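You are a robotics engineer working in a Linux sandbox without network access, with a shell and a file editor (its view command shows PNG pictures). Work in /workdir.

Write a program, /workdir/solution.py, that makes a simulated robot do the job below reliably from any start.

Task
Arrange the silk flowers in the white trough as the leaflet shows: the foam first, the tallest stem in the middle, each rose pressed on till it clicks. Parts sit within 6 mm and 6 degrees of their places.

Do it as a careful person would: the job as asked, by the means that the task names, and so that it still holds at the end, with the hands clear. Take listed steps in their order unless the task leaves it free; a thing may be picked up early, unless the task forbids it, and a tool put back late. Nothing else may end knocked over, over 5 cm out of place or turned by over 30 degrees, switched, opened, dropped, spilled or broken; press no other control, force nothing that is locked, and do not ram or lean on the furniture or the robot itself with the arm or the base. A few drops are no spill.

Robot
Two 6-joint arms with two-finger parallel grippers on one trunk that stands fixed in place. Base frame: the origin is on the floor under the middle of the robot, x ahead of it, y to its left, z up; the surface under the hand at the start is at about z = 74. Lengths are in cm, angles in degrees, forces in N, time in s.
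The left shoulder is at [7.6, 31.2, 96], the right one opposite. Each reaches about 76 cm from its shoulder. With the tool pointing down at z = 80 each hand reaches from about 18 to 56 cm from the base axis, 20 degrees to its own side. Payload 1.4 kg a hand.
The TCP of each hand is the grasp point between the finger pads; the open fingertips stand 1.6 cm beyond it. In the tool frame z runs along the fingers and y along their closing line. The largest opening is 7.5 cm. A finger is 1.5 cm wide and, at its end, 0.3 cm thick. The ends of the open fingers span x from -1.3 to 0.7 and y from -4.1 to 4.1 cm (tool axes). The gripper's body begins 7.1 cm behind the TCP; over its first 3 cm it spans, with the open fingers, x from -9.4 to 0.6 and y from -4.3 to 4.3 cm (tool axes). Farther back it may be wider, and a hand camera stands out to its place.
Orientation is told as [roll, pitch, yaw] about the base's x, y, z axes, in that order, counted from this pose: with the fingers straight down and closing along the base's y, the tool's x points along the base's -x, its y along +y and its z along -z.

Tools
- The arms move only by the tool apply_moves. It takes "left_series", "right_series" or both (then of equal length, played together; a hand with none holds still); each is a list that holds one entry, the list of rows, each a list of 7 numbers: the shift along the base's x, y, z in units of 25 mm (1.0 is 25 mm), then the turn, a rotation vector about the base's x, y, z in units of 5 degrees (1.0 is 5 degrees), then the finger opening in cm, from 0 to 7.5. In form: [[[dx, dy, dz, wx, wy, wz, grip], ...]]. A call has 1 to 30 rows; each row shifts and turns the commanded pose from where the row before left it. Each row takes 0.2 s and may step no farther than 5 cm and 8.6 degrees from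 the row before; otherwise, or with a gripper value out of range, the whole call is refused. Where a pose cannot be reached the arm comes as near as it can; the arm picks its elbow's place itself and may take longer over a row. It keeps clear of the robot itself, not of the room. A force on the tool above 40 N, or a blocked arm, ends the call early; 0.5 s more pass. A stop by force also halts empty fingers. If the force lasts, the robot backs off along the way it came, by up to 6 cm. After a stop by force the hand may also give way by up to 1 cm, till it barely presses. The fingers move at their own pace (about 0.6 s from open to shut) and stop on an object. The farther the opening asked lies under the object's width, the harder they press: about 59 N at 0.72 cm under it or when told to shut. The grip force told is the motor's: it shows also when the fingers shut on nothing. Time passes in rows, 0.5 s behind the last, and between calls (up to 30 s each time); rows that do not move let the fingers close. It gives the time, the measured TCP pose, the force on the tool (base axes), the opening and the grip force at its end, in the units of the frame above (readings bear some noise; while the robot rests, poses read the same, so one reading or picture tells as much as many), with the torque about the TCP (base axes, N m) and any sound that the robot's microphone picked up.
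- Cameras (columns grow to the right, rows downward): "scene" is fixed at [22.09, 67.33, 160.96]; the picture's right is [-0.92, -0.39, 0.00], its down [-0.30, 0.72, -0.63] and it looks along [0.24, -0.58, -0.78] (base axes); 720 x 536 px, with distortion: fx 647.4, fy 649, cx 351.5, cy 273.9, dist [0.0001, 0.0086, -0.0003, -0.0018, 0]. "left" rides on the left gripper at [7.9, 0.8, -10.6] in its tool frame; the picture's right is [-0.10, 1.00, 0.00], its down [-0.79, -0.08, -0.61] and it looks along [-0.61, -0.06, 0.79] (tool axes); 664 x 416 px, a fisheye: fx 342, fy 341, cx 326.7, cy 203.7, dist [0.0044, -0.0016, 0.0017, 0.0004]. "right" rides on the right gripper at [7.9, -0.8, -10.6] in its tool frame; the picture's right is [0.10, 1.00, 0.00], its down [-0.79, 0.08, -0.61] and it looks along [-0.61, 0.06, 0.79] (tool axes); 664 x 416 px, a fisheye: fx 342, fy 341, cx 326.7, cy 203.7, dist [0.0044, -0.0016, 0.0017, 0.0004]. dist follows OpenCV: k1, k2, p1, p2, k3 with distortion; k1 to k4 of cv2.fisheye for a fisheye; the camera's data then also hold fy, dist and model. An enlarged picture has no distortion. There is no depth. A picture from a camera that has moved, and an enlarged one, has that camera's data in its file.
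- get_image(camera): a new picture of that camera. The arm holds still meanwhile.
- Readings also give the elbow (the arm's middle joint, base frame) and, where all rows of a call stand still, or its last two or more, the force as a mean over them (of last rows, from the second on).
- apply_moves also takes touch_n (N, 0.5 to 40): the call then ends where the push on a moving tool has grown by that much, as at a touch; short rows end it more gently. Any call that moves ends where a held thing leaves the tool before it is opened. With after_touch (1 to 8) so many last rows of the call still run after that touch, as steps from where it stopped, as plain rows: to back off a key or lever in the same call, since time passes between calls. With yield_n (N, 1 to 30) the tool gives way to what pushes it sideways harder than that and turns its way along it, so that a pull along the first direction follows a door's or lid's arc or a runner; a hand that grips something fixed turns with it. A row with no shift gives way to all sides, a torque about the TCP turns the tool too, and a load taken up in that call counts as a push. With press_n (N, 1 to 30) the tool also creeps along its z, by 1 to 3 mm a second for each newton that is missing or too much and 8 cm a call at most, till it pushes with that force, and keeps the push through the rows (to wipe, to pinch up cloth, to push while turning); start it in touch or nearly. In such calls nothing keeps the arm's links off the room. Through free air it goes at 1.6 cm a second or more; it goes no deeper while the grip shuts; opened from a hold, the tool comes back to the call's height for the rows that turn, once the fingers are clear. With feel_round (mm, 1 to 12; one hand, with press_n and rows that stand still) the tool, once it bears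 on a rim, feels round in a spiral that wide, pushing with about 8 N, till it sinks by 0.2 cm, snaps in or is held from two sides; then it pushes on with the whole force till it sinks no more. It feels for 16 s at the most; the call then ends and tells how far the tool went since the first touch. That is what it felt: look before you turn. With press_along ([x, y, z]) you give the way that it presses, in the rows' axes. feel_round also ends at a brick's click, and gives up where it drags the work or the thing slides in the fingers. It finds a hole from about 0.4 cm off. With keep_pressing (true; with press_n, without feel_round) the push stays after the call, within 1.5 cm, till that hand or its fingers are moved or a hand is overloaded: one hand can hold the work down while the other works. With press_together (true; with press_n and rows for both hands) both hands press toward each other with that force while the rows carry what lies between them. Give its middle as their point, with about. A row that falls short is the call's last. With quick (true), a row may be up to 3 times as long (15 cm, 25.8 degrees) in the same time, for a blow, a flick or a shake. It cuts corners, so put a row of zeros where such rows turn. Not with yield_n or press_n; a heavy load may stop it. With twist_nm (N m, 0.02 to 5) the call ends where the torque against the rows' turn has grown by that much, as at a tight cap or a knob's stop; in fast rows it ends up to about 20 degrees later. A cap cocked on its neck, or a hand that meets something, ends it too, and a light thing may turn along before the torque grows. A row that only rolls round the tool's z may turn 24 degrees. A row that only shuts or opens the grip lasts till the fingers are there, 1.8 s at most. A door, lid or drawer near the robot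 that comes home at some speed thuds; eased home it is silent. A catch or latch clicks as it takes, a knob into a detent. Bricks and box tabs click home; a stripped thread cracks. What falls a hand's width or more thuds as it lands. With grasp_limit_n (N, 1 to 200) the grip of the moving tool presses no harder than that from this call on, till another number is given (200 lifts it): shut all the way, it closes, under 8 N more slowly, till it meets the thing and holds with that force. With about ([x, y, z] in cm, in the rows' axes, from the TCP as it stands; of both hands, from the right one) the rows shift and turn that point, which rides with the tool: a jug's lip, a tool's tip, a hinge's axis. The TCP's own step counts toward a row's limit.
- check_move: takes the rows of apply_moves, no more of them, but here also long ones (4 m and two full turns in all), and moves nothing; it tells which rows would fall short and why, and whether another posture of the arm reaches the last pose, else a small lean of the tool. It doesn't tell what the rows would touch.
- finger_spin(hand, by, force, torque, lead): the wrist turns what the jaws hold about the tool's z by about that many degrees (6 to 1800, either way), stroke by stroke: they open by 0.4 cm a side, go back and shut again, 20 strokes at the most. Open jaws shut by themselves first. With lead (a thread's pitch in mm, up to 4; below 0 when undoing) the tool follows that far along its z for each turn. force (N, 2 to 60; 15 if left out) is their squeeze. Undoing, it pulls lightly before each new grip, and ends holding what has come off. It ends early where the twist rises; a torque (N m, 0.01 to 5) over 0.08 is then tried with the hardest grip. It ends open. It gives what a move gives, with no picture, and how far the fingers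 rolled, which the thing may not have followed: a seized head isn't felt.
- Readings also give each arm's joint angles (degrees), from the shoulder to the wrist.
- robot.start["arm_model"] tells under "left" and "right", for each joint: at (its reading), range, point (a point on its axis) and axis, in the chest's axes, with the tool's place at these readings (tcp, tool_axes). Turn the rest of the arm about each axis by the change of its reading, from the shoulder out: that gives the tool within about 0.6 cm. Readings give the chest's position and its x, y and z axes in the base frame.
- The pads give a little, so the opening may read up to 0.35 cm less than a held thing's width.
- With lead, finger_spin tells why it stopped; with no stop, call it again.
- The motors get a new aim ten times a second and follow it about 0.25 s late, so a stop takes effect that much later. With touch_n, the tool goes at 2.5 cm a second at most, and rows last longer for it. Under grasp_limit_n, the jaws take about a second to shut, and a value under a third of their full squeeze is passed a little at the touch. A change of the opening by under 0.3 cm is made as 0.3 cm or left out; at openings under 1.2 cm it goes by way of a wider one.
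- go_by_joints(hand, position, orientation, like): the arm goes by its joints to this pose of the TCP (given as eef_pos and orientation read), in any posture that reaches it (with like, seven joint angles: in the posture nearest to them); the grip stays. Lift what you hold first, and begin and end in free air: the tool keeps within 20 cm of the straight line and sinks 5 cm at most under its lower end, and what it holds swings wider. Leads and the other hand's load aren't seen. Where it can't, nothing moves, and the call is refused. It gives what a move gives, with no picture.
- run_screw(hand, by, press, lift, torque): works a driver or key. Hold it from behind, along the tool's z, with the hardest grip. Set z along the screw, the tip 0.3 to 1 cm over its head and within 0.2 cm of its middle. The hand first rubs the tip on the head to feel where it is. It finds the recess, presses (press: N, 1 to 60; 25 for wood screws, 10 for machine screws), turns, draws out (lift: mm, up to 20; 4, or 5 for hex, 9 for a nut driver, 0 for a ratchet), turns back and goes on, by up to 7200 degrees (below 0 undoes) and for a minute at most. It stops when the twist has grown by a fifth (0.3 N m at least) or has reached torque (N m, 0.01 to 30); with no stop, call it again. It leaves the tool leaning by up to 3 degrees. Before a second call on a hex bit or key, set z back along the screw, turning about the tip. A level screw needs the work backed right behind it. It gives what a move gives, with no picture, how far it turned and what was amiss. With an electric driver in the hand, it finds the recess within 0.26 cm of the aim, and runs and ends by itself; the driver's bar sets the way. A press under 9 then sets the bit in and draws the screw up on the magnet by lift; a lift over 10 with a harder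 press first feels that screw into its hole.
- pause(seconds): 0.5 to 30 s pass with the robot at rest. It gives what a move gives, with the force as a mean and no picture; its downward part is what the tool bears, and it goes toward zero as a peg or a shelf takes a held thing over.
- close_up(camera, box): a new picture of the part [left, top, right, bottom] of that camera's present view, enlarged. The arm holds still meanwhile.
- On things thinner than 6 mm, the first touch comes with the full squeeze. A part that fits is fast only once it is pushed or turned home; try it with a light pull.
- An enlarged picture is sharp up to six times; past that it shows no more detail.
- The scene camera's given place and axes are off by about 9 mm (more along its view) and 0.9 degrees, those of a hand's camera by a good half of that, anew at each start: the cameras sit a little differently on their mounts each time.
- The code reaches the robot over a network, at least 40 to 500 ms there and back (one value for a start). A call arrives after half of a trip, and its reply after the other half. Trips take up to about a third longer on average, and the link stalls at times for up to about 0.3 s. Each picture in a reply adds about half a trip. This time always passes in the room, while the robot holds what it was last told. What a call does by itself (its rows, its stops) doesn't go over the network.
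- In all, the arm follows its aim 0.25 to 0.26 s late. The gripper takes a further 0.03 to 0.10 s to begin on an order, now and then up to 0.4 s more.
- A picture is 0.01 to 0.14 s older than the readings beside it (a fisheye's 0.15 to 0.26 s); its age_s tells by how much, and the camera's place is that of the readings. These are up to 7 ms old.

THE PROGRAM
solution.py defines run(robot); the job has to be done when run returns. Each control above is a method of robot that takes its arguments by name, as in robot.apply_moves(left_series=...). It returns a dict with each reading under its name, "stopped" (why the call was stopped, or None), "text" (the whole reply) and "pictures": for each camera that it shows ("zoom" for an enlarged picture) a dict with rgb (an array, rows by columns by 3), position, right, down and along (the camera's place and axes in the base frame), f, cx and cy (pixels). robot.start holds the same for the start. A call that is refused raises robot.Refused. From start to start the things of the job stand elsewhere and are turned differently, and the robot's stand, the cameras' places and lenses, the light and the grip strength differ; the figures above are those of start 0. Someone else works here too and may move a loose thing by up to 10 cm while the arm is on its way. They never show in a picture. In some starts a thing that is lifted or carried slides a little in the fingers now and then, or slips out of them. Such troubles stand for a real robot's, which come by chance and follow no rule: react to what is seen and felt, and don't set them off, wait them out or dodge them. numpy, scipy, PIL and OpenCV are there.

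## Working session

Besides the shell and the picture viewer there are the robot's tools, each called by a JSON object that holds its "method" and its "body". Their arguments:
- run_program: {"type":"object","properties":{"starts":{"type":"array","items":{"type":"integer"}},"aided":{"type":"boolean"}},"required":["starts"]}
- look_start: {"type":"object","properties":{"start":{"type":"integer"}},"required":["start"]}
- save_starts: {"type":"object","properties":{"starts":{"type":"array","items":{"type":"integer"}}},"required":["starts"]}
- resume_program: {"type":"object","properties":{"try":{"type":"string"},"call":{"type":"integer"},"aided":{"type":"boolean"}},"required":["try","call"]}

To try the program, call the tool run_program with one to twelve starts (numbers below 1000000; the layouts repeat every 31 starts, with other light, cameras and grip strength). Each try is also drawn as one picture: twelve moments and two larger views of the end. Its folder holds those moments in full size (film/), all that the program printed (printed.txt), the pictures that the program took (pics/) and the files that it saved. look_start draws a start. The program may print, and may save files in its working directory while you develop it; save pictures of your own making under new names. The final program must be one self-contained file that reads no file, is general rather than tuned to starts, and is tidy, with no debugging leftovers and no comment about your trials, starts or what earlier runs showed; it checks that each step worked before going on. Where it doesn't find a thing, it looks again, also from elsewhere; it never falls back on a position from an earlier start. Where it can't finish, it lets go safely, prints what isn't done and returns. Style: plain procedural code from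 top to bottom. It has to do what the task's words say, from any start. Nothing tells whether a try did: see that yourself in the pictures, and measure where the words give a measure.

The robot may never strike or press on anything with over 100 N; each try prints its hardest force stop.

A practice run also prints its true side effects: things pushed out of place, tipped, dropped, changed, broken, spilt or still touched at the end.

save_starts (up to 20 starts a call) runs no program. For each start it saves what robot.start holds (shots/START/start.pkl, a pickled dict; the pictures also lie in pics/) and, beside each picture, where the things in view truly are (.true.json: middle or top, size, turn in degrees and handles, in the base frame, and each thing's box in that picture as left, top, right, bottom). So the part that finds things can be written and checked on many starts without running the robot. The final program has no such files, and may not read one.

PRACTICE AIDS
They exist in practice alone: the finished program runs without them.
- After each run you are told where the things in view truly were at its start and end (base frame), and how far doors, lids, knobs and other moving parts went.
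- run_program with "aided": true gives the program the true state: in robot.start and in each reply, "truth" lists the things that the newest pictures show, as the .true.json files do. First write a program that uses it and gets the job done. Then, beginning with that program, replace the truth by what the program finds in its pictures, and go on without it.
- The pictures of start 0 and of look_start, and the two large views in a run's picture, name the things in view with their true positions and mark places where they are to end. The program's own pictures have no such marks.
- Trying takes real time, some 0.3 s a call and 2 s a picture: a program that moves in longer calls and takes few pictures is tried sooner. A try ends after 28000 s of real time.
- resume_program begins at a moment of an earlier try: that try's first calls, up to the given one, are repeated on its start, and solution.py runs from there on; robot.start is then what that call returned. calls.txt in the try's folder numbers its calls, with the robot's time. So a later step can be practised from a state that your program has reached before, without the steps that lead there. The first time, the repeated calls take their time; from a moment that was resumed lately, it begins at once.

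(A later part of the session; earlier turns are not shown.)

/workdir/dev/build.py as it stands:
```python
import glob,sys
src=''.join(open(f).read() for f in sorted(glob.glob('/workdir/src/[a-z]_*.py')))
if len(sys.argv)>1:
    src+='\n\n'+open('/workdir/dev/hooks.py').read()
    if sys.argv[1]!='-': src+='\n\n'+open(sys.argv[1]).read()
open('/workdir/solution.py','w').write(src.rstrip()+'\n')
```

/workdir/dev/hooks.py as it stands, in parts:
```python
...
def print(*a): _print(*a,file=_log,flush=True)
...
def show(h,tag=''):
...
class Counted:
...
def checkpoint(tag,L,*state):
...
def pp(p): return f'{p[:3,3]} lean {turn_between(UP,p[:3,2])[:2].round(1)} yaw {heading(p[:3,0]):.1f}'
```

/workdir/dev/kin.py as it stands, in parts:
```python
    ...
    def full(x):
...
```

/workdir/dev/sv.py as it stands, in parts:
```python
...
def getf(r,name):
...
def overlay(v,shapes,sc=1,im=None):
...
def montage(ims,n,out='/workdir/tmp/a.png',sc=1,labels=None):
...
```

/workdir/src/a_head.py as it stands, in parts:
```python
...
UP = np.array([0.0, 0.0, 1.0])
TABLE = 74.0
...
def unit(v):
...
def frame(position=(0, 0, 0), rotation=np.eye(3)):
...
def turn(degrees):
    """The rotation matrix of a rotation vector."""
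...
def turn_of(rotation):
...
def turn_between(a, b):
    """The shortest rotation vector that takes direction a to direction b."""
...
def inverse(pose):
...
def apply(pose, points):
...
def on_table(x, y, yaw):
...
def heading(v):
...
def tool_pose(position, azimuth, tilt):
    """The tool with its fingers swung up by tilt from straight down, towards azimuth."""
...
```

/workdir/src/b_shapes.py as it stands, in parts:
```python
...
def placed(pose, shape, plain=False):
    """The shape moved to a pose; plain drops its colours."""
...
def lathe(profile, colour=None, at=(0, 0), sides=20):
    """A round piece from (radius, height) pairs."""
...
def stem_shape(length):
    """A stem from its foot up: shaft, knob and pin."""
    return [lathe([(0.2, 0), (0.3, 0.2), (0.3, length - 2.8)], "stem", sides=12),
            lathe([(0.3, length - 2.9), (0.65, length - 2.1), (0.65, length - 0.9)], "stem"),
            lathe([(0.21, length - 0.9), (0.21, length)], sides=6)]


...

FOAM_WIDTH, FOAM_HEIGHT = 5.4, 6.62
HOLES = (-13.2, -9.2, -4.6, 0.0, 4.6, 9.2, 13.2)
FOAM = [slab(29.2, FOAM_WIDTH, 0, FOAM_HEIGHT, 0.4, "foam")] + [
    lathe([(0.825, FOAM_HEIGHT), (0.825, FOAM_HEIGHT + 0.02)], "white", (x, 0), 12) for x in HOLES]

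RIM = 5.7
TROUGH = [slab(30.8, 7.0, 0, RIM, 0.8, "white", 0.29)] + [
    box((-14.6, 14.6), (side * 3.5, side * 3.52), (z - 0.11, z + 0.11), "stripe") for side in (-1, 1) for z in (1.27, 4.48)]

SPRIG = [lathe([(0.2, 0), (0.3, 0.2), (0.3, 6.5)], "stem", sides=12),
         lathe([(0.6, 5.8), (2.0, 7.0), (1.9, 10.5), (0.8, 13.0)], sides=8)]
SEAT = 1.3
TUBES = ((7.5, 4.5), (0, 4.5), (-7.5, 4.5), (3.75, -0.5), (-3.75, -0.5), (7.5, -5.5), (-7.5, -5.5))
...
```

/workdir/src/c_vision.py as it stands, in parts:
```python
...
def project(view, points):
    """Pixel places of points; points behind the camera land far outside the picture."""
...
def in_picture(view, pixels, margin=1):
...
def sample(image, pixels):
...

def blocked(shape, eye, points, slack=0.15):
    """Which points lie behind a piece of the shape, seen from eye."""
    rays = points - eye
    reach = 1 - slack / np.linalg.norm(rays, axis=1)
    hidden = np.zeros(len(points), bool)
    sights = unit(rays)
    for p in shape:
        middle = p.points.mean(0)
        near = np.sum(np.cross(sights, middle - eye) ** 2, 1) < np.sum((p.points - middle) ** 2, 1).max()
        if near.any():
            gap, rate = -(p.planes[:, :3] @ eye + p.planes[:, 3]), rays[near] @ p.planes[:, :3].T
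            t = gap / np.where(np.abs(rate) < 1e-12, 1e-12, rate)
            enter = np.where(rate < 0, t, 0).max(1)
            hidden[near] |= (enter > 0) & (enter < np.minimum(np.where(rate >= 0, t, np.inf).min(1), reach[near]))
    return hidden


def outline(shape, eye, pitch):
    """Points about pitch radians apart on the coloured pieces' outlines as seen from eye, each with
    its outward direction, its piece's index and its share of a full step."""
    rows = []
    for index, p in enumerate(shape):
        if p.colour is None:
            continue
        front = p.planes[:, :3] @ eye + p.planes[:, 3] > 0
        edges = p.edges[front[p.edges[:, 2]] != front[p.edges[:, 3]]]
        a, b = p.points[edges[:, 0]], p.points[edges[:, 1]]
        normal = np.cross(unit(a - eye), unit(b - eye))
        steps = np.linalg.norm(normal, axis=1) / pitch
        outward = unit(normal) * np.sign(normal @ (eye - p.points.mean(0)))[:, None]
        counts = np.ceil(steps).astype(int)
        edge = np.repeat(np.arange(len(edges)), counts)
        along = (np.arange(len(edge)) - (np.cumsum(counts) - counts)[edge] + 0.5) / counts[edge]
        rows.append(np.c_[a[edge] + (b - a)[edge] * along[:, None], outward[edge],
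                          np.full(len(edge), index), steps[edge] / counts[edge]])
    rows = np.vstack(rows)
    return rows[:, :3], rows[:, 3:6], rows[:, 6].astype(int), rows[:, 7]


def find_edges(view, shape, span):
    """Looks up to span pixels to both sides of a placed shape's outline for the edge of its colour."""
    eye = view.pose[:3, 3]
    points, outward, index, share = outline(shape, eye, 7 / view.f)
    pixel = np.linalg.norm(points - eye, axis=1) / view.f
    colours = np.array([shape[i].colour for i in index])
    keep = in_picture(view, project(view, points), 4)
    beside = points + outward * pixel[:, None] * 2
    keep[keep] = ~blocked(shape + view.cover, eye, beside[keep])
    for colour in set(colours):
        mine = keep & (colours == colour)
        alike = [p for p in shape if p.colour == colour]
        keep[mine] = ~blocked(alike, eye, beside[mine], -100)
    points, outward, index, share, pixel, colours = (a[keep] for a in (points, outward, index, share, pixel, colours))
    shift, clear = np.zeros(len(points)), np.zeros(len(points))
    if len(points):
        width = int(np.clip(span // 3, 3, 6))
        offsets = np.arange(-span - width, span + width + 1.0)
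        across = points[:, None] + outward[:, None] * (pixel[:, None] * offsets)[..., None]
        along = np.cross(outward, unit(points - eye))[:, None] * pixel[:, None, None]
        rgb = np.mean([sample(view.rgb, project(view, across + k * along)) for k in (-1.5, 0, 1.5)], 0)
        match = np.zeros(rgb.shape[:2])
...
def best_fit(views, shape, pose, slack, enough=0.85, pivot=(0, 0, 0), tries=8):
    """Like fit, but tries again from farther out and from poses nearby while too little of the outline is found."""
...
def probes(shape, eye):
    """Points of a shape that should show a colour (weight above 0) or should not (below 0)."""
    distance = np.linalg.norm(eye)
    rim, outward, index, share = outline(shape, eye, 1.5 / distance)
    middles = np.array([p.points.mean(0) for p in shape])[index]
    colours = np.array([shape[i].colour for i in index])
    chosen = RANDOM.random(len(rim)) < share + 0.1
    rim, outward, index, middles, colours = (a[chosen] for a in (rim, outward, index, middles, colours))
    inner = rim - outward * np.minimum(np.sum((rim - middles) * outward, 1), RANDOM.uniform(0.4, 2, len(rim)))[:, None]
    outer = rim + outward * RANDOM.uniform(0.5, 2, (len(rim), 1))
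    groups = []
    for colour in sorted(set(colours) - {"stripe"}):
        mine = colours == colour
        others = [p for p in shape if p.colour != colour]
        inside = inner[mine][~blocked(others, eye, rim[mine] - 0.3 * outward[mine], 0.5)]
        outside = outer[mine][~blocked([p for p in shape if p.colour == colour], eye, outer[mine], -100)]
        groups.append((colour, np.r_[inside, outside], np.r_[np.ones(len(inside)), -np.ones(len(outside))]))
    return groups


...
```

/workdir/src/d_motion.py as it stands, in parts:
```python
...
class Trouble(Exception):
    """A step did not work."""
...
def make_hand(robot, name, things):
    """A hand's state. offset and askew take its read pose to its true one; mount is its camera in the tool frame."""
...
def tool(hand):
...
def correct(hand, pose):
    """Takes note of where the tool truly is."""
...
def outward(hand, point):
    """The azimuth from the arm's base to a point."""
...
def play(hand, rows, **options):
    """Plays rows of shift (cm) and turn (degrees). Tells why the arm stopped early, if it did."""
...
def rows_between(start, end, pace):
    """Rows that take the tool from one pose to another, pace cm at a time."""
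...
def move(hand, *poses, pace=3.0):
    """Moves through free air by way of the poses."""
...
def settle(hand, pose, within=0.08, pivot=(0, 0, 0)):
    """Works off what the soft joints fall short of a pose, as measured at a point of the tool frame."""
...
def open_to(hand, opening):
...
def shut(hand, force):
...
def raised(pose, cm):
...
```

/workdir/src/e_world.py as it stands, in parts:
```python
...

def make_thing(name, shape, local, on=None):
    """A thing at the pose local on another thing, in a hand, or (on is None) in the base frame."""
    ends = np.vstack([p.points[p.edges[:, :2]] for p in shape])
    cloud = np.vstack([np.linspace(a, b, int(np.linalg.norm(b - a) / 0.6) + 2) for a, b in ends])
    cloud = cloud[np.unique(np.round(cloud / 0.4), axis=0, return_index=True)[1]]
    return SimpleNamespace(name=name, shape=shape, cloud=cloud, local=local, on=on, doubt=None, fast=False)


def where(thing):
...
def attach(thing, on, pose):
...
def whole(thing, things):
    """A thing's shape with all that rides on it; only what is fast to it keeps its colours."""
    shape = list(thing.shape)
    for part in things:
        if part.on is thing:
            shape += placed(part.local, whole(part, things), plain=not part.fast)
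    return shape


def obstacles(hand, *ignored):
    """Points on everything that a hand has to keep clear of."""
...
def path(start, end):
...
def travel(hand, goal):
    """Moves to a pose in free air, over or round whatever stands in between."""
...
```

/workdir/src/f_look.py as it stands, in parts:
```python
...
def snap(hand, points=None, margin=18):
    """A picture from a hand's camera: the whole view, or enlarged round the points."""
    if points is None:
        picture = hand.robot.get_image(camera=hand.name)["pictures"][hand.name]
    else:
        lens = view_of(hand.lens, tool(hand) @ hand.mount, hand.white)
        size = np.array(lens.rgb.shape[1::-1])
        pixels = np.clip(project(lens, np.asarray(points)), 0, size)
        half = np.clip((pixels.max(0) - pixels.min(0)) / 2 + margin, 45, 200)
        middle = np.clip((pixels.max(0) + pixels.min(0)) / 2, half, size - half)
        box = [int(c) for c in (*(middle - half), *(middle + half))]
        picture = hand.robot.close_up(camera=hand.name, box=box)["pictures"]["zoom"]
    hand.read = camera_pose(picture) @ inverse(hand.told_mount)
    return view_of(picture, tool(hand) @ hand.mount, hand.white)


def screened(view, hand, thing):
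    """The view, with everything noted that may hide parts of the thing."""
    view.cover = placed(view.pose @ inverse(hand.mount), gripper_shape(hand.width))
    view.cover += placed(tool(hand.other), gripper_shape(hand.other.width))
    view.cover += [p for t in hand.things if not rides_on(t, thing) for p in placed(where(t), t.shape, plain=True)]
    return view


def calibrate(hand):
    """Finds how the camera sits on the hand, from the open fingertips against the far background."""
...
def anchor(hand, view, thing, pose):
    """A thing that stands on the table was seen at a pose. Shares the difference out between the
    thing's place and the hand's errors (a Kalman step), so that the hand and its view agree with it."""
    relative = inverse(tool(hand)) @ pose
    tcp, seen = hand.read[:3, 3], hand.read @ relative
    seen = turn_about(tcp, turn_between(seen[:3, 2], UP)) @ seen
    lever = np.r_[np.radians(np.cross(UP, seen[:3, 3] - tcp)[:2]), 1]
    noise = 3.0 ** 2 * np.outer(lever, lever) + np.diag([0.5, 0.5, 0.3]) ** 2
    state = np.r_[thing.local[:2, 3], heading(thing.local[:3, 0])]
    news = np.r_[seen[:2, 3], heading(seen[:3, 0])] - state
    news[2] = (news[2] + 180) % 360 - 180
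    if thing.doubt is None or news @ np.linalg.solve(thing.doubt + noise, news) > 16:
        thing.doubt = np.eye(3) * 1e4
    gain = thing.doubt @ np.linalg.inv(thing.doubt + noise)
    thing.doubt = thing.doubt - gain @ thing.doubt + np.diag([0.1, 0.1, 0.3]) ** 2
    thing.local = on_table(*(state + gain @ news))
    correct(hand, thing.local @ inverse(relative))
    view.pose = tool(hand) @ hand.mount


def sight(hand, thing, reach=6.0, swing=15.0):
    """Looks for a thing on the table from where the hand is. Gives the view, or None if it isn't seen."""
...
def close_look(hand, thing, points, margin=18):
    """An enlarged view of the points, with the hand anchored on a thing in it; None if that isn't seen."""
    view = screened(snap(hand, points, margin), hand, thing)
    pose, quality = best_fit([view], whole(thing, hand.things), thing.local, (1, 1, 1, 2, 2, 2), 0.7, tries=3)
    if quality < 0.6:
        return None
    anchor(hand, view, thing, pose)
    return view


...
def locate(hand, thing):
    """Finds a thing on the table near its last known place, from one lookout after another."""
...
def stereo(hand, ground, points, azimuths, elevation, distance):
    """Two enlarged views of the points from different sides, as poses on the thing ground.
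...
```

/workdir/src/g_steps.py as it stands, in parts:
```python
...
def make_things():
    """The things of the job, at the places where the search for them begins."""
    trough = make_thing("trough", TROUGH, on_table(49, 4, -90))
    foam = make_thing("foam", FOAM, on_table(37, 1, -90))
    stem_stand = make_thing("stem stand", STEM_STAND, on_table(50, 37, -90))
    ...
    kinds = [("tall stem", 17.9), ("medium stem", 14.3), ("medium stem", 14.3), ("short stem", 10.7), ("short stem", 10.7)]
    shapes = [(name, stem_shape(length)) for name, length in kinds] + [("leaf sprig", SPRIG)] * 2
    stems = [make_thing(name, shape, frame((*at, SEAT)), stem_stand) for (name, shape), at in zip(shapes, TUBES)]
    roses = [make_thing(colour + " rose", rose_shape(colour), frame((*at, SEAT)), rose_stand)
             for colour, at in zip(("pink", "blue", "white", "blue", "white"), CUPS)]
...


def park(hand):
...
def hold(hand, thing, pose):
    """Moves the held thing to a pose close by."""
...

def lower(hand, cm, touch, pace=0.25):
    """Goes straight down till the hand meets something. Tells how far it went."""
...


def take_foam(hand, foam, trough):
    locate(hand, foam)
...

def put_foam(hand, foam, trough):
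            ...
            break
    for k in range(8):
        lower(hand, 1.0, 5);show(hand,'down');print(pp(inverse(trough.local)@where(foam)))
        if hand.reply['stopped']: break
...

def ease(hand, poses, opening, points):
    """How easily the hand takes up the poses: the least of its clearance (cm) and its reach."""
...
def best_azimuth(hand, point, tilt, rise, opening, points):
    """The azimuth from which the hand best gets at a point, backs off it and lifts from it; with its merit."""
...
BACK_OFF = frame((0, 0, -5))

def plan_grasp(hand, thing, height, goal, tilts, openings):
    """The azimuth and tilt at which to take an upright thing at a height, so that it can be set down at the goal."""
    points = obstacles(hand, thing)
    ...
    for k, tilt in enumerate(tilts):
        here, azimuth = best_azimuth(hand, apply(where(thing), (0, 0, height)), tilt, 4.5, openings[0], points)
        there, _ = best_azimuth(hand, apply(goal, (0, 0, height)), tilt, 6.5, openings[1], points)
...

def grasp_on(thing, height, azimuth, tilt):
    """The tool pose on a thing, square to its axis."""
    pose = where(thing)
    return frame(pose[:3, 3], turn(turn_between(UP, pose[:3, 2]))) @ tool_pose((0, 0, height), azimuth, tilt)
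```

View /workdir/tmp/a.png

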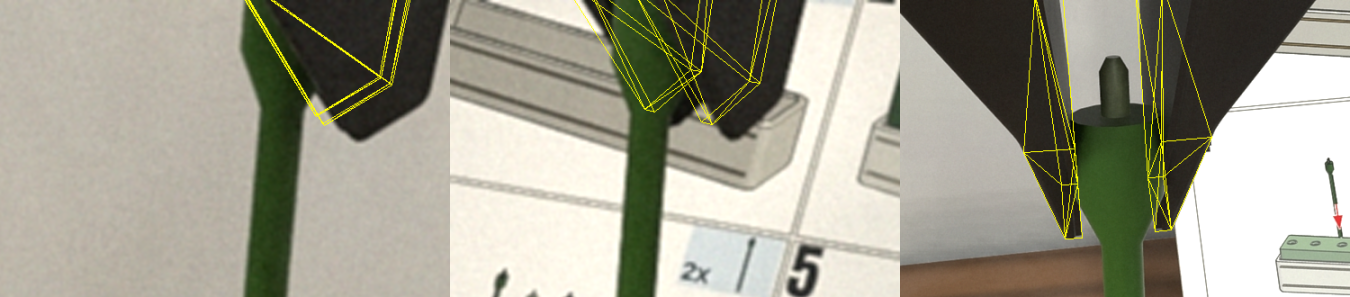

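```bash
cd /workdir; python3 - <<'E'
def sub(f,a,b):
    s=open(f).read();assert a in s,(f,a);open(f,'w').write(s.replace(a,b,1))
s=open('src/c_vision.py').read()
i=s.index('def blocked');j=s.index('def outline')
s=s[:i]+'''def first_hit(shape, eye, points):
    """On the line from eye through each point: how far (cm) beyond the point a piece is first met, and its index."""
    distance, sights = np.linalg.norm(points - eye, axis=1), unit(points - eye)
    depth, which = np.full(len(points), np.inf), np.full(len(points), -1)
    for k, p in enumerate(shape):
        middle = p.points.mean(0)
        spread = np.sum((p.points - middle) ** 2, 1).max()
        near = np.flatnonzero(np.sum((middle - eye) ** 2) - (sights @ (middle - eye)) ** 2 < spread)
        if len(near):
            gap, rate = -(p.planes[:, :3] @ eye + p.planes[:, 3]), sights[near] @ p.planes[:, :3].T
            t = gap / np.where(np.abs(rate) < 1e-12, 1e-12, rate)
            enter = np.where(rate < 0, t, 0).max(1)
            hit = (enter > 0) & (enter < np.minimum(np.where(rate >= 0, t, np.inf).min(1), depth[near]))
            depth[near[hit]], which[near[hit]] = enter[hit], k
    return depth - distance, which


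def blocked(shape, eye, points, slack=0.15):
    """Which points lie behind a piece of the shape, seen from eye."""
    return first_hit(shape, eye, points)[0] < -slack


'''+s[j:]
a=s.index('    keep = in_picture(view, project(view, points), 4)');b=s.index('    points, outward, index, share, pixel, colours = (a[keep]')
s=s[:a]+'''    scene = shape + view.cover
    kinds = np.array([{"stem": "green", None: "plain"}.get(p.colour, p.colour) for p in scene] + ["none"])
    depth, which = first_hit(scene, eye, points + outward * pixel[:, None] * 2)
    keep = in_picture(view, project(view, points), 4) & (kinds[which] != kinds[index])
    keep &= depth > np.where(kinds[which] == "plain", 0.3, -0.6)
    keep[keep] = ~blocked(scene, eye, points[keep] + outward[keep] * 0.001)
'''+s[b:]
s=s.replace("outside = outer[mine][~blocked([p for p in shape if p.colour == colour], eye, outer[mine], -100)]","outside = outer[mine][first_hit([p for p in shape if p.colour == colour], eye, outer[mine])[1] < 0]")
open('src/c_vision.py','w').write(s)
sub('src/b_shapes.py','''    return [lathe([(0.2, 0), (0.3, 0.2), (0.3, length - 2.8)], "stem", sides=12),
            lathe([(0.3, length - 2.9), (0.65, length - 2.1), (0.65, length - 0.9)], "stem"),
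            lathe([(0.21, length - 0.9), (0.21, length)], sides=6)]''','''    return [lathe([(0.2, 0), (0.29, 0.2), (0.29, length - 2.8)], "stem"),
            lathe([(0.29, length - 2.9), (0.63, length - 2.1), (0.63, length - 0.9)], "green"),
            lathe([(0.25, length - 0.9), (0.25, length)], sides=6)]''')
sub('src/b_shapes.py','lathe([(0.2, 0), (0.3, 0.2), (0.3, 6.5)], "stem", sides=12)','lathe([(0.2, 0), (0.29, 0.2), (0.29, 6.5)], "stem")')
E
cat > tmp/t8.py <<'E'
import sys;sys.path.insert(0,'/workdir/dev')
from sv import *
ims=[]
for nm,ns in (('013_1',(12,13)),('025_1',(24,25)),('023_1',(22,23))):
    F=getf('014',nm);T0=None
    for v,n in zip(F.views,ns):
        f=getf('014',f'{n:03d}_0');sh=TROUGH+placed(frame((0,0,.6)),FOAM,True);p,q=best_fit(f.views,sh,f.pose,(1.5,1.5,1.5,3,3,3),.9,tries=6)
        v.pose=inverse(p)@f.views[0].pose;v.cover=placed(inverse(p),f.views[0].cover)+placed(np.eye(4),TROUGH,True);print(n,q,end=' ')
    for vs in (F.views,F.views[:1],F.views[1:]):
        p,q=best_fit(vs,FOAM,frame((0,0,.6)),(.5,.5,.5,2,2,2),.9,tries=3);print('foam',round(q,2),p[:3,3],turn_of(p))
        if len(vs)==2:
            ims+=[overlay(v,[placed(p,FOAM)])[::-1,::-1] for v in vs]
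            for v in vs:
                e=find_edges(v,placed(p,FOAM),4);loc=apply(inverse(p),e.points);o=e.outward@p[:3,:3]
                print('   ',[(round(float(np.average((e.shift*e.pixel)[k],weights=e.share[k])),3),np.round(2*np.average((e.shift*e.pixel)[k,None]*o[k],0,e.share[k]),2).tolist()) for k in ((e.index==i)&(e.clear>.5) for i in range(8)) if k.sum()>5])
    if nm!='013_1':
        p,q=best_fit(F.views,stem_shape(17.9),inverse(getf('014',f'{ns[1]:03d}_0').pose)@F.pose,(.5,.5,1,3,3,.01),pivot=(0,0,16));print('stem',q,p[:3,3],turn_between(UP,p[:3,2]))
        for v in F.views:
            e=find_edges(v,placed(p,stem_shape(17.9)),5);loc=apply(inverse(p),e.points);o=e.outward@p[:3,:3];out=[]
            for n,k in (('shaft',(e.index==0)&(abs(o[:,2])<.3)),('knob',(e.index==1)&(loc[:,2]>15.85)&(abs(o[:,2])<.2)),('cone',(e.index==1)&(loc[:,2]<15.8)),('top',(o[:,2]>.7)),('foot',o[:,2]<-.7)):
                k=k&(e.clear>.5);out.append(f'{n} {k.sum()} {np.mean((e.shift*e.pixel)[k]) if k.any() else 0:.3f}')
            print(*out,sep=' | ')
montage(ims[:4],2,sc=.8)
E
python3 tmp/t8.py
```

```text
12 0.9995284246914526 13 0.9624693559528763 foam 0.91 [ 0.09 -0.    0.51] [0.04 0.54 0.41]
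    [(-0.006, [-0.02, -0.01, -0.01]), (0.007, [-0.04, -0.03, -0.01]), (0.007, [-0.05, -0.03, 0.0]), (0.005, [-0.07, -0.02, 0.01]), (0.006, [-0.08, -0.01, 0.01]), (0.007, [-0.07, 0.0, 0.01]), (0.01, [-0.06, 0.02, 0.01]), (0.011, [-0.03, 0.03, 0.02])]
    [(0.006, [0.01, 0.0, 0.0]), (0.013, [-0.01, 0.01, 0.02]), (0.015, [0.0, 0.01, 0.01]), (0.012, [0.02, 0.0, -0.01]), (0.012, [0.03, -0.0, -0.02]), (0.01, [0.06, -0.01, -0.04]), (0.008, [0.08, -0.02, -0.04]), (0.005, [0.11, -0.03, -0.05])]
foam 1.0 [ 0.04 -0.09  0.57] [0.11 0.05 0.03]
foam 0.99 [ 0.29 -0.18  0.71] [-0.06  0.44  0.22]
24 1.0 25 0.9790119928003064 foam 0.82 [ 0.49 -0.22  0.87] [ 0.53 -0.64 -1.06]
    [(0.053, [-0.05, -0.0, 0.07]), (-0.042, [-0.09, -0.0, 0.12]), (0.0, [-0.09, -0.01, 0.1]), (0.006, [-0.05, 0.0, 0.05]), (0.006, [-0.02, -0.0, 0.01]), (0.007, [0.0, 0.0, 0.0]), (0.003, [0.01, -0.0, -0.01]), (0.004, [-0.0, -0.0, -0.01])]
    [(-0.046, [0.0, -0.06, -0.07]), (0.004, [-0.0, -0.02, -0.01]), (0.001, [0.01, -0.0, -0.03]), (-0.008, [0.02, 0.01, -0.03]), (-0.011, [0.03, 0.03, -0.01]), (-0.018, [0.01, 0.04, 0.02]), (-0.024, [-0.03, 0.06, 0.08])]
foam 0.98 [ 0.37 -0.23  0.9 ] [0.82 0.26 0.39]
foam 0.97 [-0.12  0.1   0.45] [-0.6   0.02 -0.  ]
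stem 0.8421030665675997 [ 0.4  -0.19  3.48] [-1.65 -2.23  0.  ]
shaft 68 0.012 | knob 10 0.019 | cone 8 -0.058 | top 8 0.204 | foot 0 0.000
shaft 76 -0.003 | knob 10 0.024 | cone 10 0.002 | top 8 -0.022 | foot 1 0.010
22 0.9826451405664697 23 0.9955025408752701 foam 0.83 [ 0.48 -0.18  0.75] [0.45 0.14 0.03]
    [(-0.015, [0.0, -0.02, -0.02]), (0.008, [-0.01, 0.01, 0.02]), (0.005, [-0.0, 0.01, 0.01]), (0.001, [0.0, 0.01, 0.0]), (-0.0, [0.01, 0.01, -0.0]), (-0.002, [0.01, 0.01, -0.01]), (-0.003, [0.01, 0.0, -0.0])]
    [(0.043, [-0.04, -0.0, 0.05]), (-0.01, [-0.11, -0.04, 0.08]), (-0.005, [-0.1, -0.03, 0.06]), (-0.0, [-0.09, -0.02, 0.04]), (0.003, [-0.07, -0.02, 0.02]), (0.008, [-0.05, -0.01, 0.01]), (0.011, [-0.02, -0.0, 0.0]), (0.011, [-0.01, 0.0, 0.0])]
foam 0.99 [ 0.39 -0.16  0.69] [0.04 0.27 0.15]
foam 1.0 [ 0.45 -0.43  0.92] [0.86 0.21 0.25]
stem 0.9961878271834128 [-0.12  0.08  7.87] [-0.93 -1.85  0.  ]
shaft 49 0.000 | knob 0 0.000 | cone 0 0.000 | top 0 0.000 | foot 0 0.000
shaft 46 0.000 | knob 0 0.000 | cone 4 -0.009 | top 0 0.000 | foot 4 0.066
```

View /workdir/tmp/a.png

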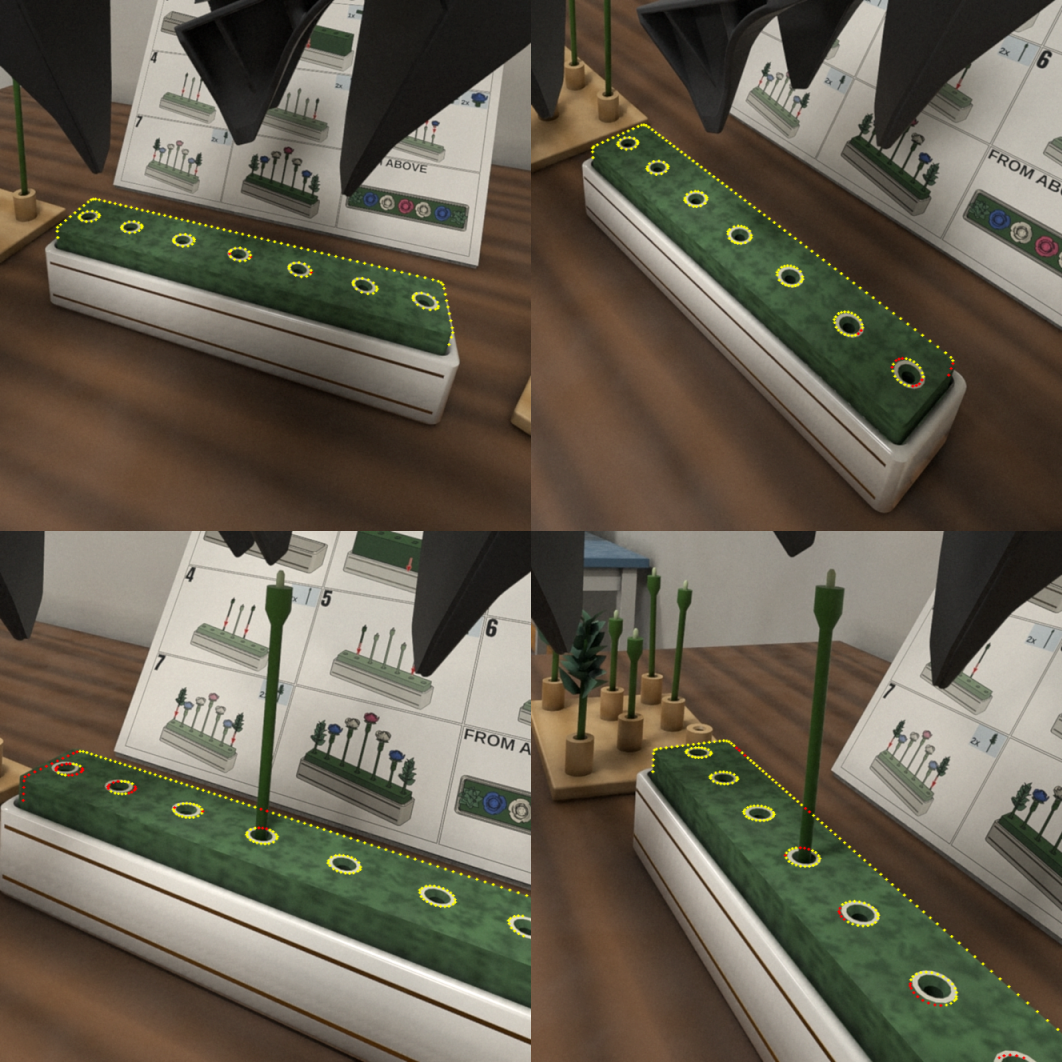

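```bash
cd /workdir; python3 - <<'E'
def sub(f,a,b):
    s=open(f).read();assert a in s,(f,a);open(f,'w').write(s.replace(a,b,1))
sub('src/e_world.py',', doubt=None, fast=False)',', doubt=None, grip=grip)')
sub('src/e_world.py','''def make_thing(name, shape, local, on=None):
    """A thing at the pose local on another thing, in a hand, or (on is None) in the base frame."""''','''def make_thing(name, shape, local, on=None, grip=0.0):
    """A thing at the pose local on another thing, in a hand, or (on is None) in the base frame.
    grip is the height at which it is held."""''')
sub('src/e_world.py','''    """A thing's shape with all that rides on it; only what is fast to it keeps its colours."""''','''    """A thing's shape with all that rides on it, which only hides parts of it."""''')
sub('src/e_world.py','plain=not part.fast','plain=True')
sub('src/f_look.py','''    thing.local = on_table(*(state + gain @ news))
''','''    x, y, yaw = state + gain @ news
    thing.local = frame((x, y, thing.local[2, 3]), turn((0, 0, yaw)))
''')
sub('src/f_look.py','''(1, 1, 1, 2, 2, 2), 0.7, tries=3)
    if quality < 0.6:''','''(1, 1, 1, 2, 2, 2), 0.8, tries=3)
    if quality < 0.75:''')
sub('src/f_look.py','''        half = np.clip((pixels.max(0) - pixels.min(0)) / 2 + margin, 45, 200)
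''','''        half = np.clip((pixels.max(0) - pixels.min(0)).max() / 2 + margin, 45, 207)
''')
s=open('src/g_steps.py').read()
s=s.replace('''    shapes = [(name, stem_shape(length)) for name, length in kinds] + [("leaf sprig", SPRIG)] * 2
    stems = [make_thing(name, shape, frame((*at, SEAT)), stem_stand) for (name, shape), at in zip(shapes, TUBES)]
''','''    shapes = [(name, stem_shape(length), length - 1.5) for name, length in kinds] + [("leaf sprig", SPRIG, 11.0)] * 2
    stems = [make_thing(name, shape, frame((*at, SEAT)), stem_stand, grip) for (name, shape, grip), at in zip(shapes, TUBES)]
''').replace('frame((*at, SEAT)), rose_stand)','frame((*at, SEAT)), rose_stand, 2.7)')
i=s.index('    for k in range(8):\n        lower');j=s.index('def ease')
s=s[:i]+'''    left = lower(hand, where(foam)[2, 3] - TABLE - FLOOR)
    show(hand, 'down %.2f' % left)
    open_to(hand, 7.0)
    attach(foam, trough, raised(trough.local, FLOOR))
    move(hand, raised(tool(hand), 6))
    views = [screened(view, eye, foam) for view in stereo(eye, trough, points, (15, 45), 45, 38)]
    pose, quality = best_fit(views, FOAM, where(foam), (0.5, 0.5, 0.5, 2, 2, 2), 0.8)
    print('foam in', pp(inverse(trough.local) @ pose))
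    attach(foam, None, raised(on_table(*pose[:2, 3], heading(pose[:3, 0])), FLOOR))
    foam.doubt = trough.doubt
    attach(trough, foam, trough.local)


'''+s[j:]
i=s.index('def lower');j=s.index('def take_foam')
s=s[:i]+'''def lower(hand, cm, touch=8):
    """Goes straight down by cm, or till the hand meets something twice over. Tells how much is left."""
    goal = raised(tool(hand), -cm)
    for _ in range(8):
        before = tool(hand)[2, 3]
        stopped = play(hand, rows_between(tool(hand), goal, 0.4), touch_n=touch)
        left = tool(hand)[2, 3] - goal[2, 3]
        if left < 0.15 or (stopped and before - tool(hand)[2, 3] < 0.1 and _):
            break
    return left


'''+s[j:]
s=s.replace('def plan_grasp(hand, thing, height, goal, tilts, openings):','def plan_grasp(hand, thing, goal, tilts, openings):').replace('an upright thing at a height, so','an upright thing, so').replace('(0, 0, height)), tilt','(0, 0, thing.grip)), tilt').replace('def grasp_on(thing, height, azimuth, tilt):','def grasp_on(thing, azimuth, tilt):').replace('tool_pose((0, 0, height), azimuth','tool_pose((0, 0, thing.grip), azimuth')
s+='''def along(thing, *heights):
    return apply(where(thing), [(0, 0, z) for z in heights])


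def fit_upright(views, hand, thing, slack, enough=0.85):
    """Fits a round thing in a hand's views; slack is sideways (cm), lengthways (cm) and lean (degrees)."""
    views = [screened(view, hand, thing) for view in views]
    side, length, lean = slack
    return best_fit(views, whole(thing, hand.things), where(thing), (side, side, length, lean, lean, 0.01), enough, (0, 0, thing.grip))


def take_stem(hand, stem, goal):
    stand = stem.on
    locate(hand, stand)
    azimuth, tilt = plan_grasp(hand, stem, goal, (35, 40, 30, 45, 50, 55), (3.4, 2.4))
    open_to(hand, 3.4)
    travel(hand, grasp_on(stem, azimuth, tilt) @ BACK_OFF)
    pose, quality = fit_upright([snap(hand, along(stem, stem.grip + 2, stem.grip - 7))], hand, stem, (0.6, 0.5, 2))
    if quality < 0.6:
        raise Trouble(f"the {stem.name} is not where it was")
    attach(stem, stand, pose)
    print(pp(stem.local))
    grasp = grasp_on(stem, azimuth, tilt)
    move(hand, grasp @ frame((0, 0, -2.5)), grasp, pace=1.0)
    settle(hand, grasp, 0.15)
    shut(hand, 200)
    show(hand, 'shut')
    attach(stem, hand, where(stem))
    move(hand, raised(tool(hand), 4.5), pace=1.0)
    return tilt


def put_stem(hand, stem, foam, hole, tilt):
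    eye = hand.other
    mouth = (hole, 0, FOAM_HEIGHT)
    _, azimuth = best_azimuth(hand, apply(foam.local, mouth) + UP * (stem.grip - DEPTH), tilt, 6.5, 2.4, obstacles(hand))
    travel(hand, tool_pose(apply(foam.local, mouth) + UP * (stem.grip + 2.5), azimuth, tilt))
    rings = [(x, 0, FOAM_HEIGHT) for x in HOLES if abs(x - hole) < 9]
    for _ in range(5):
        views = stereo(eye, foam, np.r_[along(stem, 0, 3, 6, stem.grip), apply(foam.local, rings)], (25, 60), 28, 34)
        pose, quality = fit_upright(views, eye, stem, (1.2, 1.0, 4))
        if quality < 0.6:
            raise Trouble(f"the {stem.name} is not seen over the foam")
        correct(hand, pose @ inverse(stem.local))
        off, lean = pose[:3, 3] - apply(foam.local, mouth), turn_between(pose[:3, 2], UP)
        print('stem off', off, lean)
        hold(hand, stem, frame(apply(foam.local, mouth) + UP * 0.6, turn(lean) @ pose[:3, :3]))
        if np.linalg.norm(off[:2]) < 0.25 and np.linalg.norm(lean) < 1.5:
            break
    left = lower(hand, where(stem)[2, 3] - apply(foam.local, mouth)[2] + DEPTH - 0.1)
    show(hand, 'down %.2f' % left)
    open_to(hand, 2.4)
    attach(stem, foam, frame(apply(foam.local, mouth) - UP * DEPTH, where(stem)[:3, :3]))
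    move(hand, tool(hand) @ BACK_OFF, pace=1.5)
    views = stereo(eye, foam, np.r_[along(stem, 4, 7, stem.grip + 2), apply(foam.local, rings)], (25, 60), 28, 34)
    pose, quality = fit_upright(views, eye, stem, (0.5, 0.7, 3))
    attach(stem, foam, pose)
    print('in foam', pp(stem.local))


def take_rose(hand, rose, goal):
    stand = rose.on
    locate(hand, stand)
    azimuth, tilt = plan_grasp(hand, rose, goal, (35, 40, 30, 45, 50, 55), (5.4, 5.0))
    open_to(hand, 5.4)
    travel(hand, grasp_on(rose, azimuth, tilt) @ BACK_OFF)
    if not sight(hand, stand):
        raise Trouble("the rose stand is not where it was")
    grasp = grasp_on(rose, azimuth, tilt)
    move(hand, grasp @ frame((0, 0, -3.5)), grasp, pace=1.0)
    settle(hand, grasp, 0.15)
    shut(hand, 200)
    show(hand, 'shut')
    attach(rose, hand, where(rose))
    move(hand, raised(tool(hand), 5), pace=1.0)
    return tilt


'''
open('src/g_steps.py','w').write(s)
sub('src/b_shapes.py','FOAM_WIDTH, FOAM_HEIGHT = 5.4, 6.62\n','FOAM_WIDTH, FOAM_HEIGHT, DEPTH = 5.4, 6.62, 3.55\n')
sub('src/b_shapes.py','RIM = 5.7\n','RIM, FLOOR = 5.7, 0.67\n')
E
cat > dev/x2.py <<'E'
def run(robot):
    robot=Counted(robot)
    trough,foam,stem_stand,rose_stand,stems,roses=S=make_things()
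    things=[trough,foam,stem_stand,rose_stand,*stems,*roses]
    L,R=make_hand(robot,'left',things),make_hand(robot,'right',things);L.other=R;R.other=L
    for h in (L,R): calibrate(h)
    for h,t in ((L,stem_stand),(R,rose_stand),(R,trough)):
        locate(h,t);print(t.name,pp(t.local))
    park(R)
    take_foam(L,foam,trough)
    put_foam(L,foam,trough)
    for stem,hole in zip(stems[:5],(0,4.6,-4.6,9.2,-9.2)):
        checkpoint(f'stem{hole}',L,S)
        tilt=take_stem(L,stem,foam.local@frame((hole,0,FOAM_HEIGHT-DEPTH)));put_stem(L,stem,foam,hole,tilt)
    checkpoint('stems',L,S)
    park(L)
    tilt=take_rose(R,roses[1],where(stems[3])@frame((0,0,stems[3].grip+.6)))
    checkpoint('rose',L,S,tilt)
E
python3 dev/build.py dev/x2.py
```

```text
(no output)
```

{"method": "run_program", "body": {"starts": [10]}}

```text
start 10: the program crashed; ended at 129 s after 81 calls; force stops 0; side effects: sf stem2 is still touched; picture: runs/015_start10/film.png
truly, at the start (base frame, cm): white trough middle [49.7, 4.1, 76.9], turned -90.0 degrees; foam block middle [36.7, 4.1, 77.3], turned -90.0 degrees; short stem middle [51.0, 40.5, 80.7], turned -94.0 degrees; medium stem middle [56.0, 43.9, 82.5], turned -94.0 degrees; tall stem middle [55.4, 28.8, 84.3], turned -94.0 degrees; medium stem middle [55.9, 36.3, 82.5], turned -94.0 degrees; short stem middle [50.5, 33.0, 80.7], turned -94.0 degrees; leaf sprig middle [46.4, 44.7, 81.8], turned -94.0 degrees; leaf sprig middle [45.4, 29.7, 81.8], turned -94.0 degrees; blue silk rose middle [45.4, -29.3, 77.4], turned -118.0 degrees; white silk rose middle [50.4, -35.9, 77.4], turned -118.0 degrees; pink silk rose middle [48.6, -23.1, 77.4], turned -118.0 degrees; white silk rose middle [56.9, -23.6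, 77.4], turned -118.0 degrees; blue silk rose middle [53.6, -29.7, 77.4], turned -118.0 degrees; flower head stand middle [50.1, -27.9, 75.1], turned -118.0 degrees; stem stand middle [51.2, 36.7, 76.1], turned -94.0 degrees
truly, at the end (base frame, cm): white trough middle [49.7, 4.1, 76.9], turned -90.0 degrees; foam block middle [49.7, 4.1, 80.3], turned -90.0 degrees; short stem middle [51.0, 40.4, 80.7], turned -94.0 degrees; medium stem middle [56.0, 43.9, 82.5], turned -94.0 degrees; tall stem middle [50.1, 4.0, 92.8], turned -143.0 degrees; medium stem middle [55.9, 36.3, 82.5], turned -94.0 degrees; short stem middle [50.4, 33.0, 80.7], turned -94.0 degrees; leaf sprig middle [46.4, 44.7, 81.8], turned -94.0 degrees; leaf sprig middle [45.3, 29.7, 81.8], turned -94.0 degrees; blue silk rose middle [45.4, -29.3, 77.4], turned -118.0 degrees; white silk rose middle [50.4, -35.9, 77.4], turned -118.0 degrees; pink silk rose middle [48.6, -23.1, 77.4], turned -118.0 degrees; white silk rose middle [56.9, -23.6, 77.4], turned -118.0 degrees; blue silk rose middle [53.6, -29.7, 77.4], turned -118.0 degrees; leaflet middle [76.1, 4.1, 87.3], turned -90.0 degrees; flower head stand middle [50.1, -27.9, 75.1], turned -118.0 degrees
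Traceback (most recent call last):
  File "solution.py", line 1033, in run
    tilt=take_stem(L,stem,foam.local@frame((hole,0,FOAM_HEIGHT-DEPTH)));put_stem(L,stem,foam,hole,tilt)
                                                                        ~~~~~~~~^^^^^^^^^^^^^^^^^^^^^^^
  File "solution.py", line 942, in put_stem
    views = stereo(eye, foam, np.r_[along(stem, 0, 3, 6, stem.grip), apply(foam.local, rings)], (25, 60), 28, 34)
  File "solution.py", line 772, in stereo
    raise Trouble(f"the {ground.name} is not where it was")
<run_path>.Trouble: the foam is not where it was
```

```bash
cd /workdir; tail -n +14 $(ls -d runs/* | tail -1)/log.txt | grep -v " 1[0-9] foam q \(0.9\|1.0\)" | cut -c1-150
```

```text
   fit [8] 5 white q 1.00 [49.16  6.73 74.57] moved [-1.41 -0.13  0.57] [-0.3  1.3 -0.3] 0.0s
   fit [9] 5 white q 0.97 [49.44  4.81 74.09] moved [ 0.6  -0.05  0.09] [-0.1 -1.   1. ] 0.0s
   fit [8, 9] 8 foam q 0.93 [49.05  6.13 81.6 ] moved [-0.85 -0.39 -0.21] [0.1 0.  1.2] 0.1s
foam off [-0.77 -0.43  7.6 ] lean [ 0.6 -0. ] yaw 2.1
   fit [10] 5 white q 0.96 [49.46  5.36 73.96] moved [ 0.02 -0.05 -0.04] [-0.  -0.1 -0. ] 0.0s
   fit [11] 5 white q 1.00 [49.54  5.28 73.98] moved [ 0.05  0.02 -0.02] [-0.   0.1 -0.4] 0.0s
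   fit [10, 11] 8 foam q 0.97 [49.7   5.61 80.31] moved [-0.17  0.12 -0.07] [-0.2  0.1  0.2] 0.1s
foam off [-0.2   0.19  6.31] lean [-0.   0.3] yaw 0.5
   fit [12] 5 white q 1.00 [49.43  5.49 74.  ] moved [-0.08 -0.07 -0.  ] [-0. -0.  0.] 0.0s
   fit [13] 5 white q 0.96 [49.55  5.36 74.06] moved [0.12 0.07 0.06] [0.  0.1 0.1] 0.0s
   fit [12, 13] 8 foam q 0.95 [49.54  5.44 80.49] moved [-0.06  0.02  0.01] [0.1 0.  0.1] 0.1s
foam off [-0.02  0.04  6.49] lean [ 0.2 -0.1] yaw 0.3
   !! call 54 apply_moves stopped: stopped in row 3 (left hand): the force on the tool changed by as much as was asked; the commanded pose now lies on
   !! call 55 apply_moves stopped: stopped in row 14 (left hand): the force on the tool changed by as much as was asked; the commanded pose now lies o
   !! call 56 apply_moves stopped: stopped in row 6 (left hand): the force on the tool changed by as much as was asked; the commanded pose now lies on
down 2.56 85.2 [49.46  5.96 84.13] [-1.6, -24.0, -89.2] F [-0.7, 0.2, 0.3] w 3.66 11.2 off [-0.34  1.03 -0.  ] ask [-2.3 -0.7 -0.7] stopped in row 6 (
   fit [14] 13 white q 0.96 [49.43  5.48 73.97] moved [-0.06 -0.06 -0.03] [ 0.1 -0.   0.1] 0.0s
   fit [15] 13 white q 0.98 [49.64  5.3  73.86] moved [ 0.09  0.14 -0.14] [ 0.3 -0.2  0.2] 0.0s
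   fit [14, 15] 8 foam q 0.21 [49.35  5.55 75.27] moved [-0.1  -0.12  0.6 ] [ 0.1 -0.4  0.1] 0.8s
foam in [-0.1  -0.12  1.27] lean [ 0.1 -0.4] yaw 0.1
== checkpoint stem0 call 62 t 92.7
   fit [16] 27 wood q 0.97 [51.33 36.65 74.09] moved [-0.09 -0.05  0.09] [-0.  -0.2 -0.1] 0.0s
plan tall stem [ 1.51 -1.31 35.  ]
   fit [17] 3 stem q 0.99 [55.65 28.65 75.33] moved [0.21 0.3  0.03] [ 0.9  0.2 -0. ] 0.0s
[7.71 4.8  1.33] lean [0.9 0.2] yaw 0.0
shut 113.5 [55.56 28.57 91.85] [0.1, -34.0, -1.7] F [-1.45, 0.73, 0.03] w 1.26 58.0 off [ 0.02 -0.09  0.17] ask [-0.1 -2.5 -0.1]  
   fit [18] 13 foam q 0.18 [49.6   4.74 75.01] moved [0.82 0.23 0.34] [-0.4 -0.6 -0.2] 0.2s
   fit [21] 13 foam q 0.11 [49.52  9.09 75.08] moved [-0.35 -0.04  0.41] [ 0.1 -0.8  0.8] 0.2s
   fit [22] 13 foam q 0.50 [49.85  9.2  75.89] moved [-0.45  0.29  1.22] [ 0.  -5.3  4.9] 0.1s
   fit [22] 13 foam q 0.71 [51.08 10.6  74.73] moved [ 0.68 -0.78  0.77] [ 0.5 -3.2 -5. ] 0.2s
   fit [23] 13 foam q 0.68 [48.58 14.27 75.1 ] moved [ 0.29 -0.47  0.43] [-1.3  0.1 -0.1] 0.2s
```

```bash
cd /workdir; python3 dev/sv.py 015 3 0.66 13 14 15; grep -n "" runs/015_start10/calls.txt | sed -n 50,60p; ls runs/015_start10/film
```

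```text
50:50 75.5 s apply_moves
51:51 76.6 s apply_moves
52:52 77.6 s apply_moves
53:53 78.7 s apply_moves
54:54 80.0 s apply_moves
55:55 83.4 s apply_moves
56:56 85.2 s apply_moves
57:57 86.7 s apply_moves
58:58 88.2 s apply_moves
59:59 89.7 s apply_moves
60:60 89.9 s close_up
00_0s.png
01_12s.png
02_25s.png
03_36s.png
04_48s.png
05_61s.png
06_68s.png
07_79s.png
08_93s.png
09_106s.png
10_120s.png
11_129s.png
```

View /workdir/tmp/a.png

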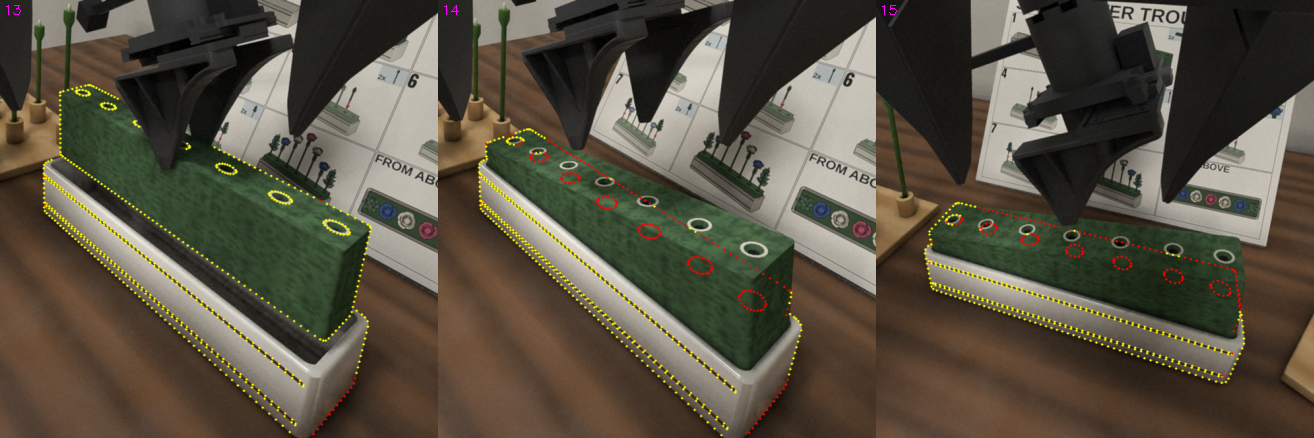

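```bash
cd /workdir; cat > tmp/t9.py <<'E'
import sys;sys.path.insert(0,'/workdir/dev');sys.path.insert(0,'/workdir/tmp')
from sv import *
for run,nm in (('015','013_1'),('015','011_1'),('014','011_1')):
  F=getf(run,nm)
  for v in F.views:
    e=find_edges(v,placed(F.pose,F.shape),6);loc=apply(inverse(F.pose),e.points);o=e.outward@F.pose[:3,:3];out=[]
    for n,k in (('L',(e.index==0)&(loc[:,0]<-14)&(abs(o[:,2])<.4)),('R',(e.index==0)&(loc[:,0]>14)&(abs(o[:,2])<.4)),('bot',(e.index==0)&(loc[:,2]<.1)&(abs(loc[:,0])<14)),('top',(e.index==0)&(loc[:,2]>6)&(abs(loc[:,0])<14))):
        k=k&(e.clear>.5);out.append(f'{n} {k.sum()} {np.mean((e.shift*e.pixel)[k]) if k.any() else 0:.3f}')
    print(run,v.n,*out,[np.round(2*np.average((e.shift*e.pixel)[k,None]*o[k],0,e.share[k])[0],2).item() for k in ((e.index==i)&(e.clear>.5) for i in range(1,8)) if k.sum()>5],sep=' | ')
ims=[]
for run,n in (('015',13),('015',12),('013',14)):
  f=getf(run,f'{n:03d}_0');v=f.views[0];p,q=best_fit(f.views,TROUGH,f.pose,(1.5,1.5,1.5,3,3,3),.9,tries=6)
  xs=np.arange(12.5,16.5,.01);ys=np.arange(4,-4,-.01)
  P=apply(p,np.stack(np.broadcast_arrays(xs[None],ys[:,None],5.65),-1));im=np.clip(sample(v.rgb,project(v,P))[:,:,::-1]*1.2,0,255).astype(np.uint8).copy()
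  for x in (14.6,14.8,15,15.4): cv2.line(im,(int((x-12.5)*100),380),(int((x-12.5)*100),420),(0,0,255),1)
  for y in (-3.5,-3,-2.7,2.7,3,3.5): cv2.line(im,(0,int((4-y)*100)),(40,int((4-y)*100)),(0,0,255),1)
  ims.append(im)
montage(ims,3,sc=.8)
E
python3 tmp/t9.py
```

```text
015 | 12 | L 13 0.005 | R 15 0.015 | bot 56 0.007 | top 40 0.030 | [0.0, 0.0, 0.01, 0.0, 0.0]
015 | 13 | L 14 0.003 | R 24 -0.003 | bot 58 -0.008 | top 34 0.012 | [-0.01, -0.01, -0.01, -0.0, -0.0]
015 | 10 | L 14 0.005 | R 24 -0.001 | bot 58 -0.002 | top 33 0.006 | [0.0, -0.0, -0.0, -0.0, -0.0]
015 | 11 | L 13 -0.004 | R 17 0.005 | bot 56 -0.002 | top 40 0.034 | [-0.0, 0.0, 0.0, 0.0, 0.0]
014 | 10 | L 14 -0.001 | R 24 0.000 | bot 58 -0.005 | top 34 0.000 | [-0.0, 0.0, -0.0, -0.0, -0.0]
014 | 11 | L 13 0.003 | R 17 0.004 | bot 59 -0.002 | top 41 -0.003 | [-0.0, 0.0, -0.0, 0.0, 0.0]
```

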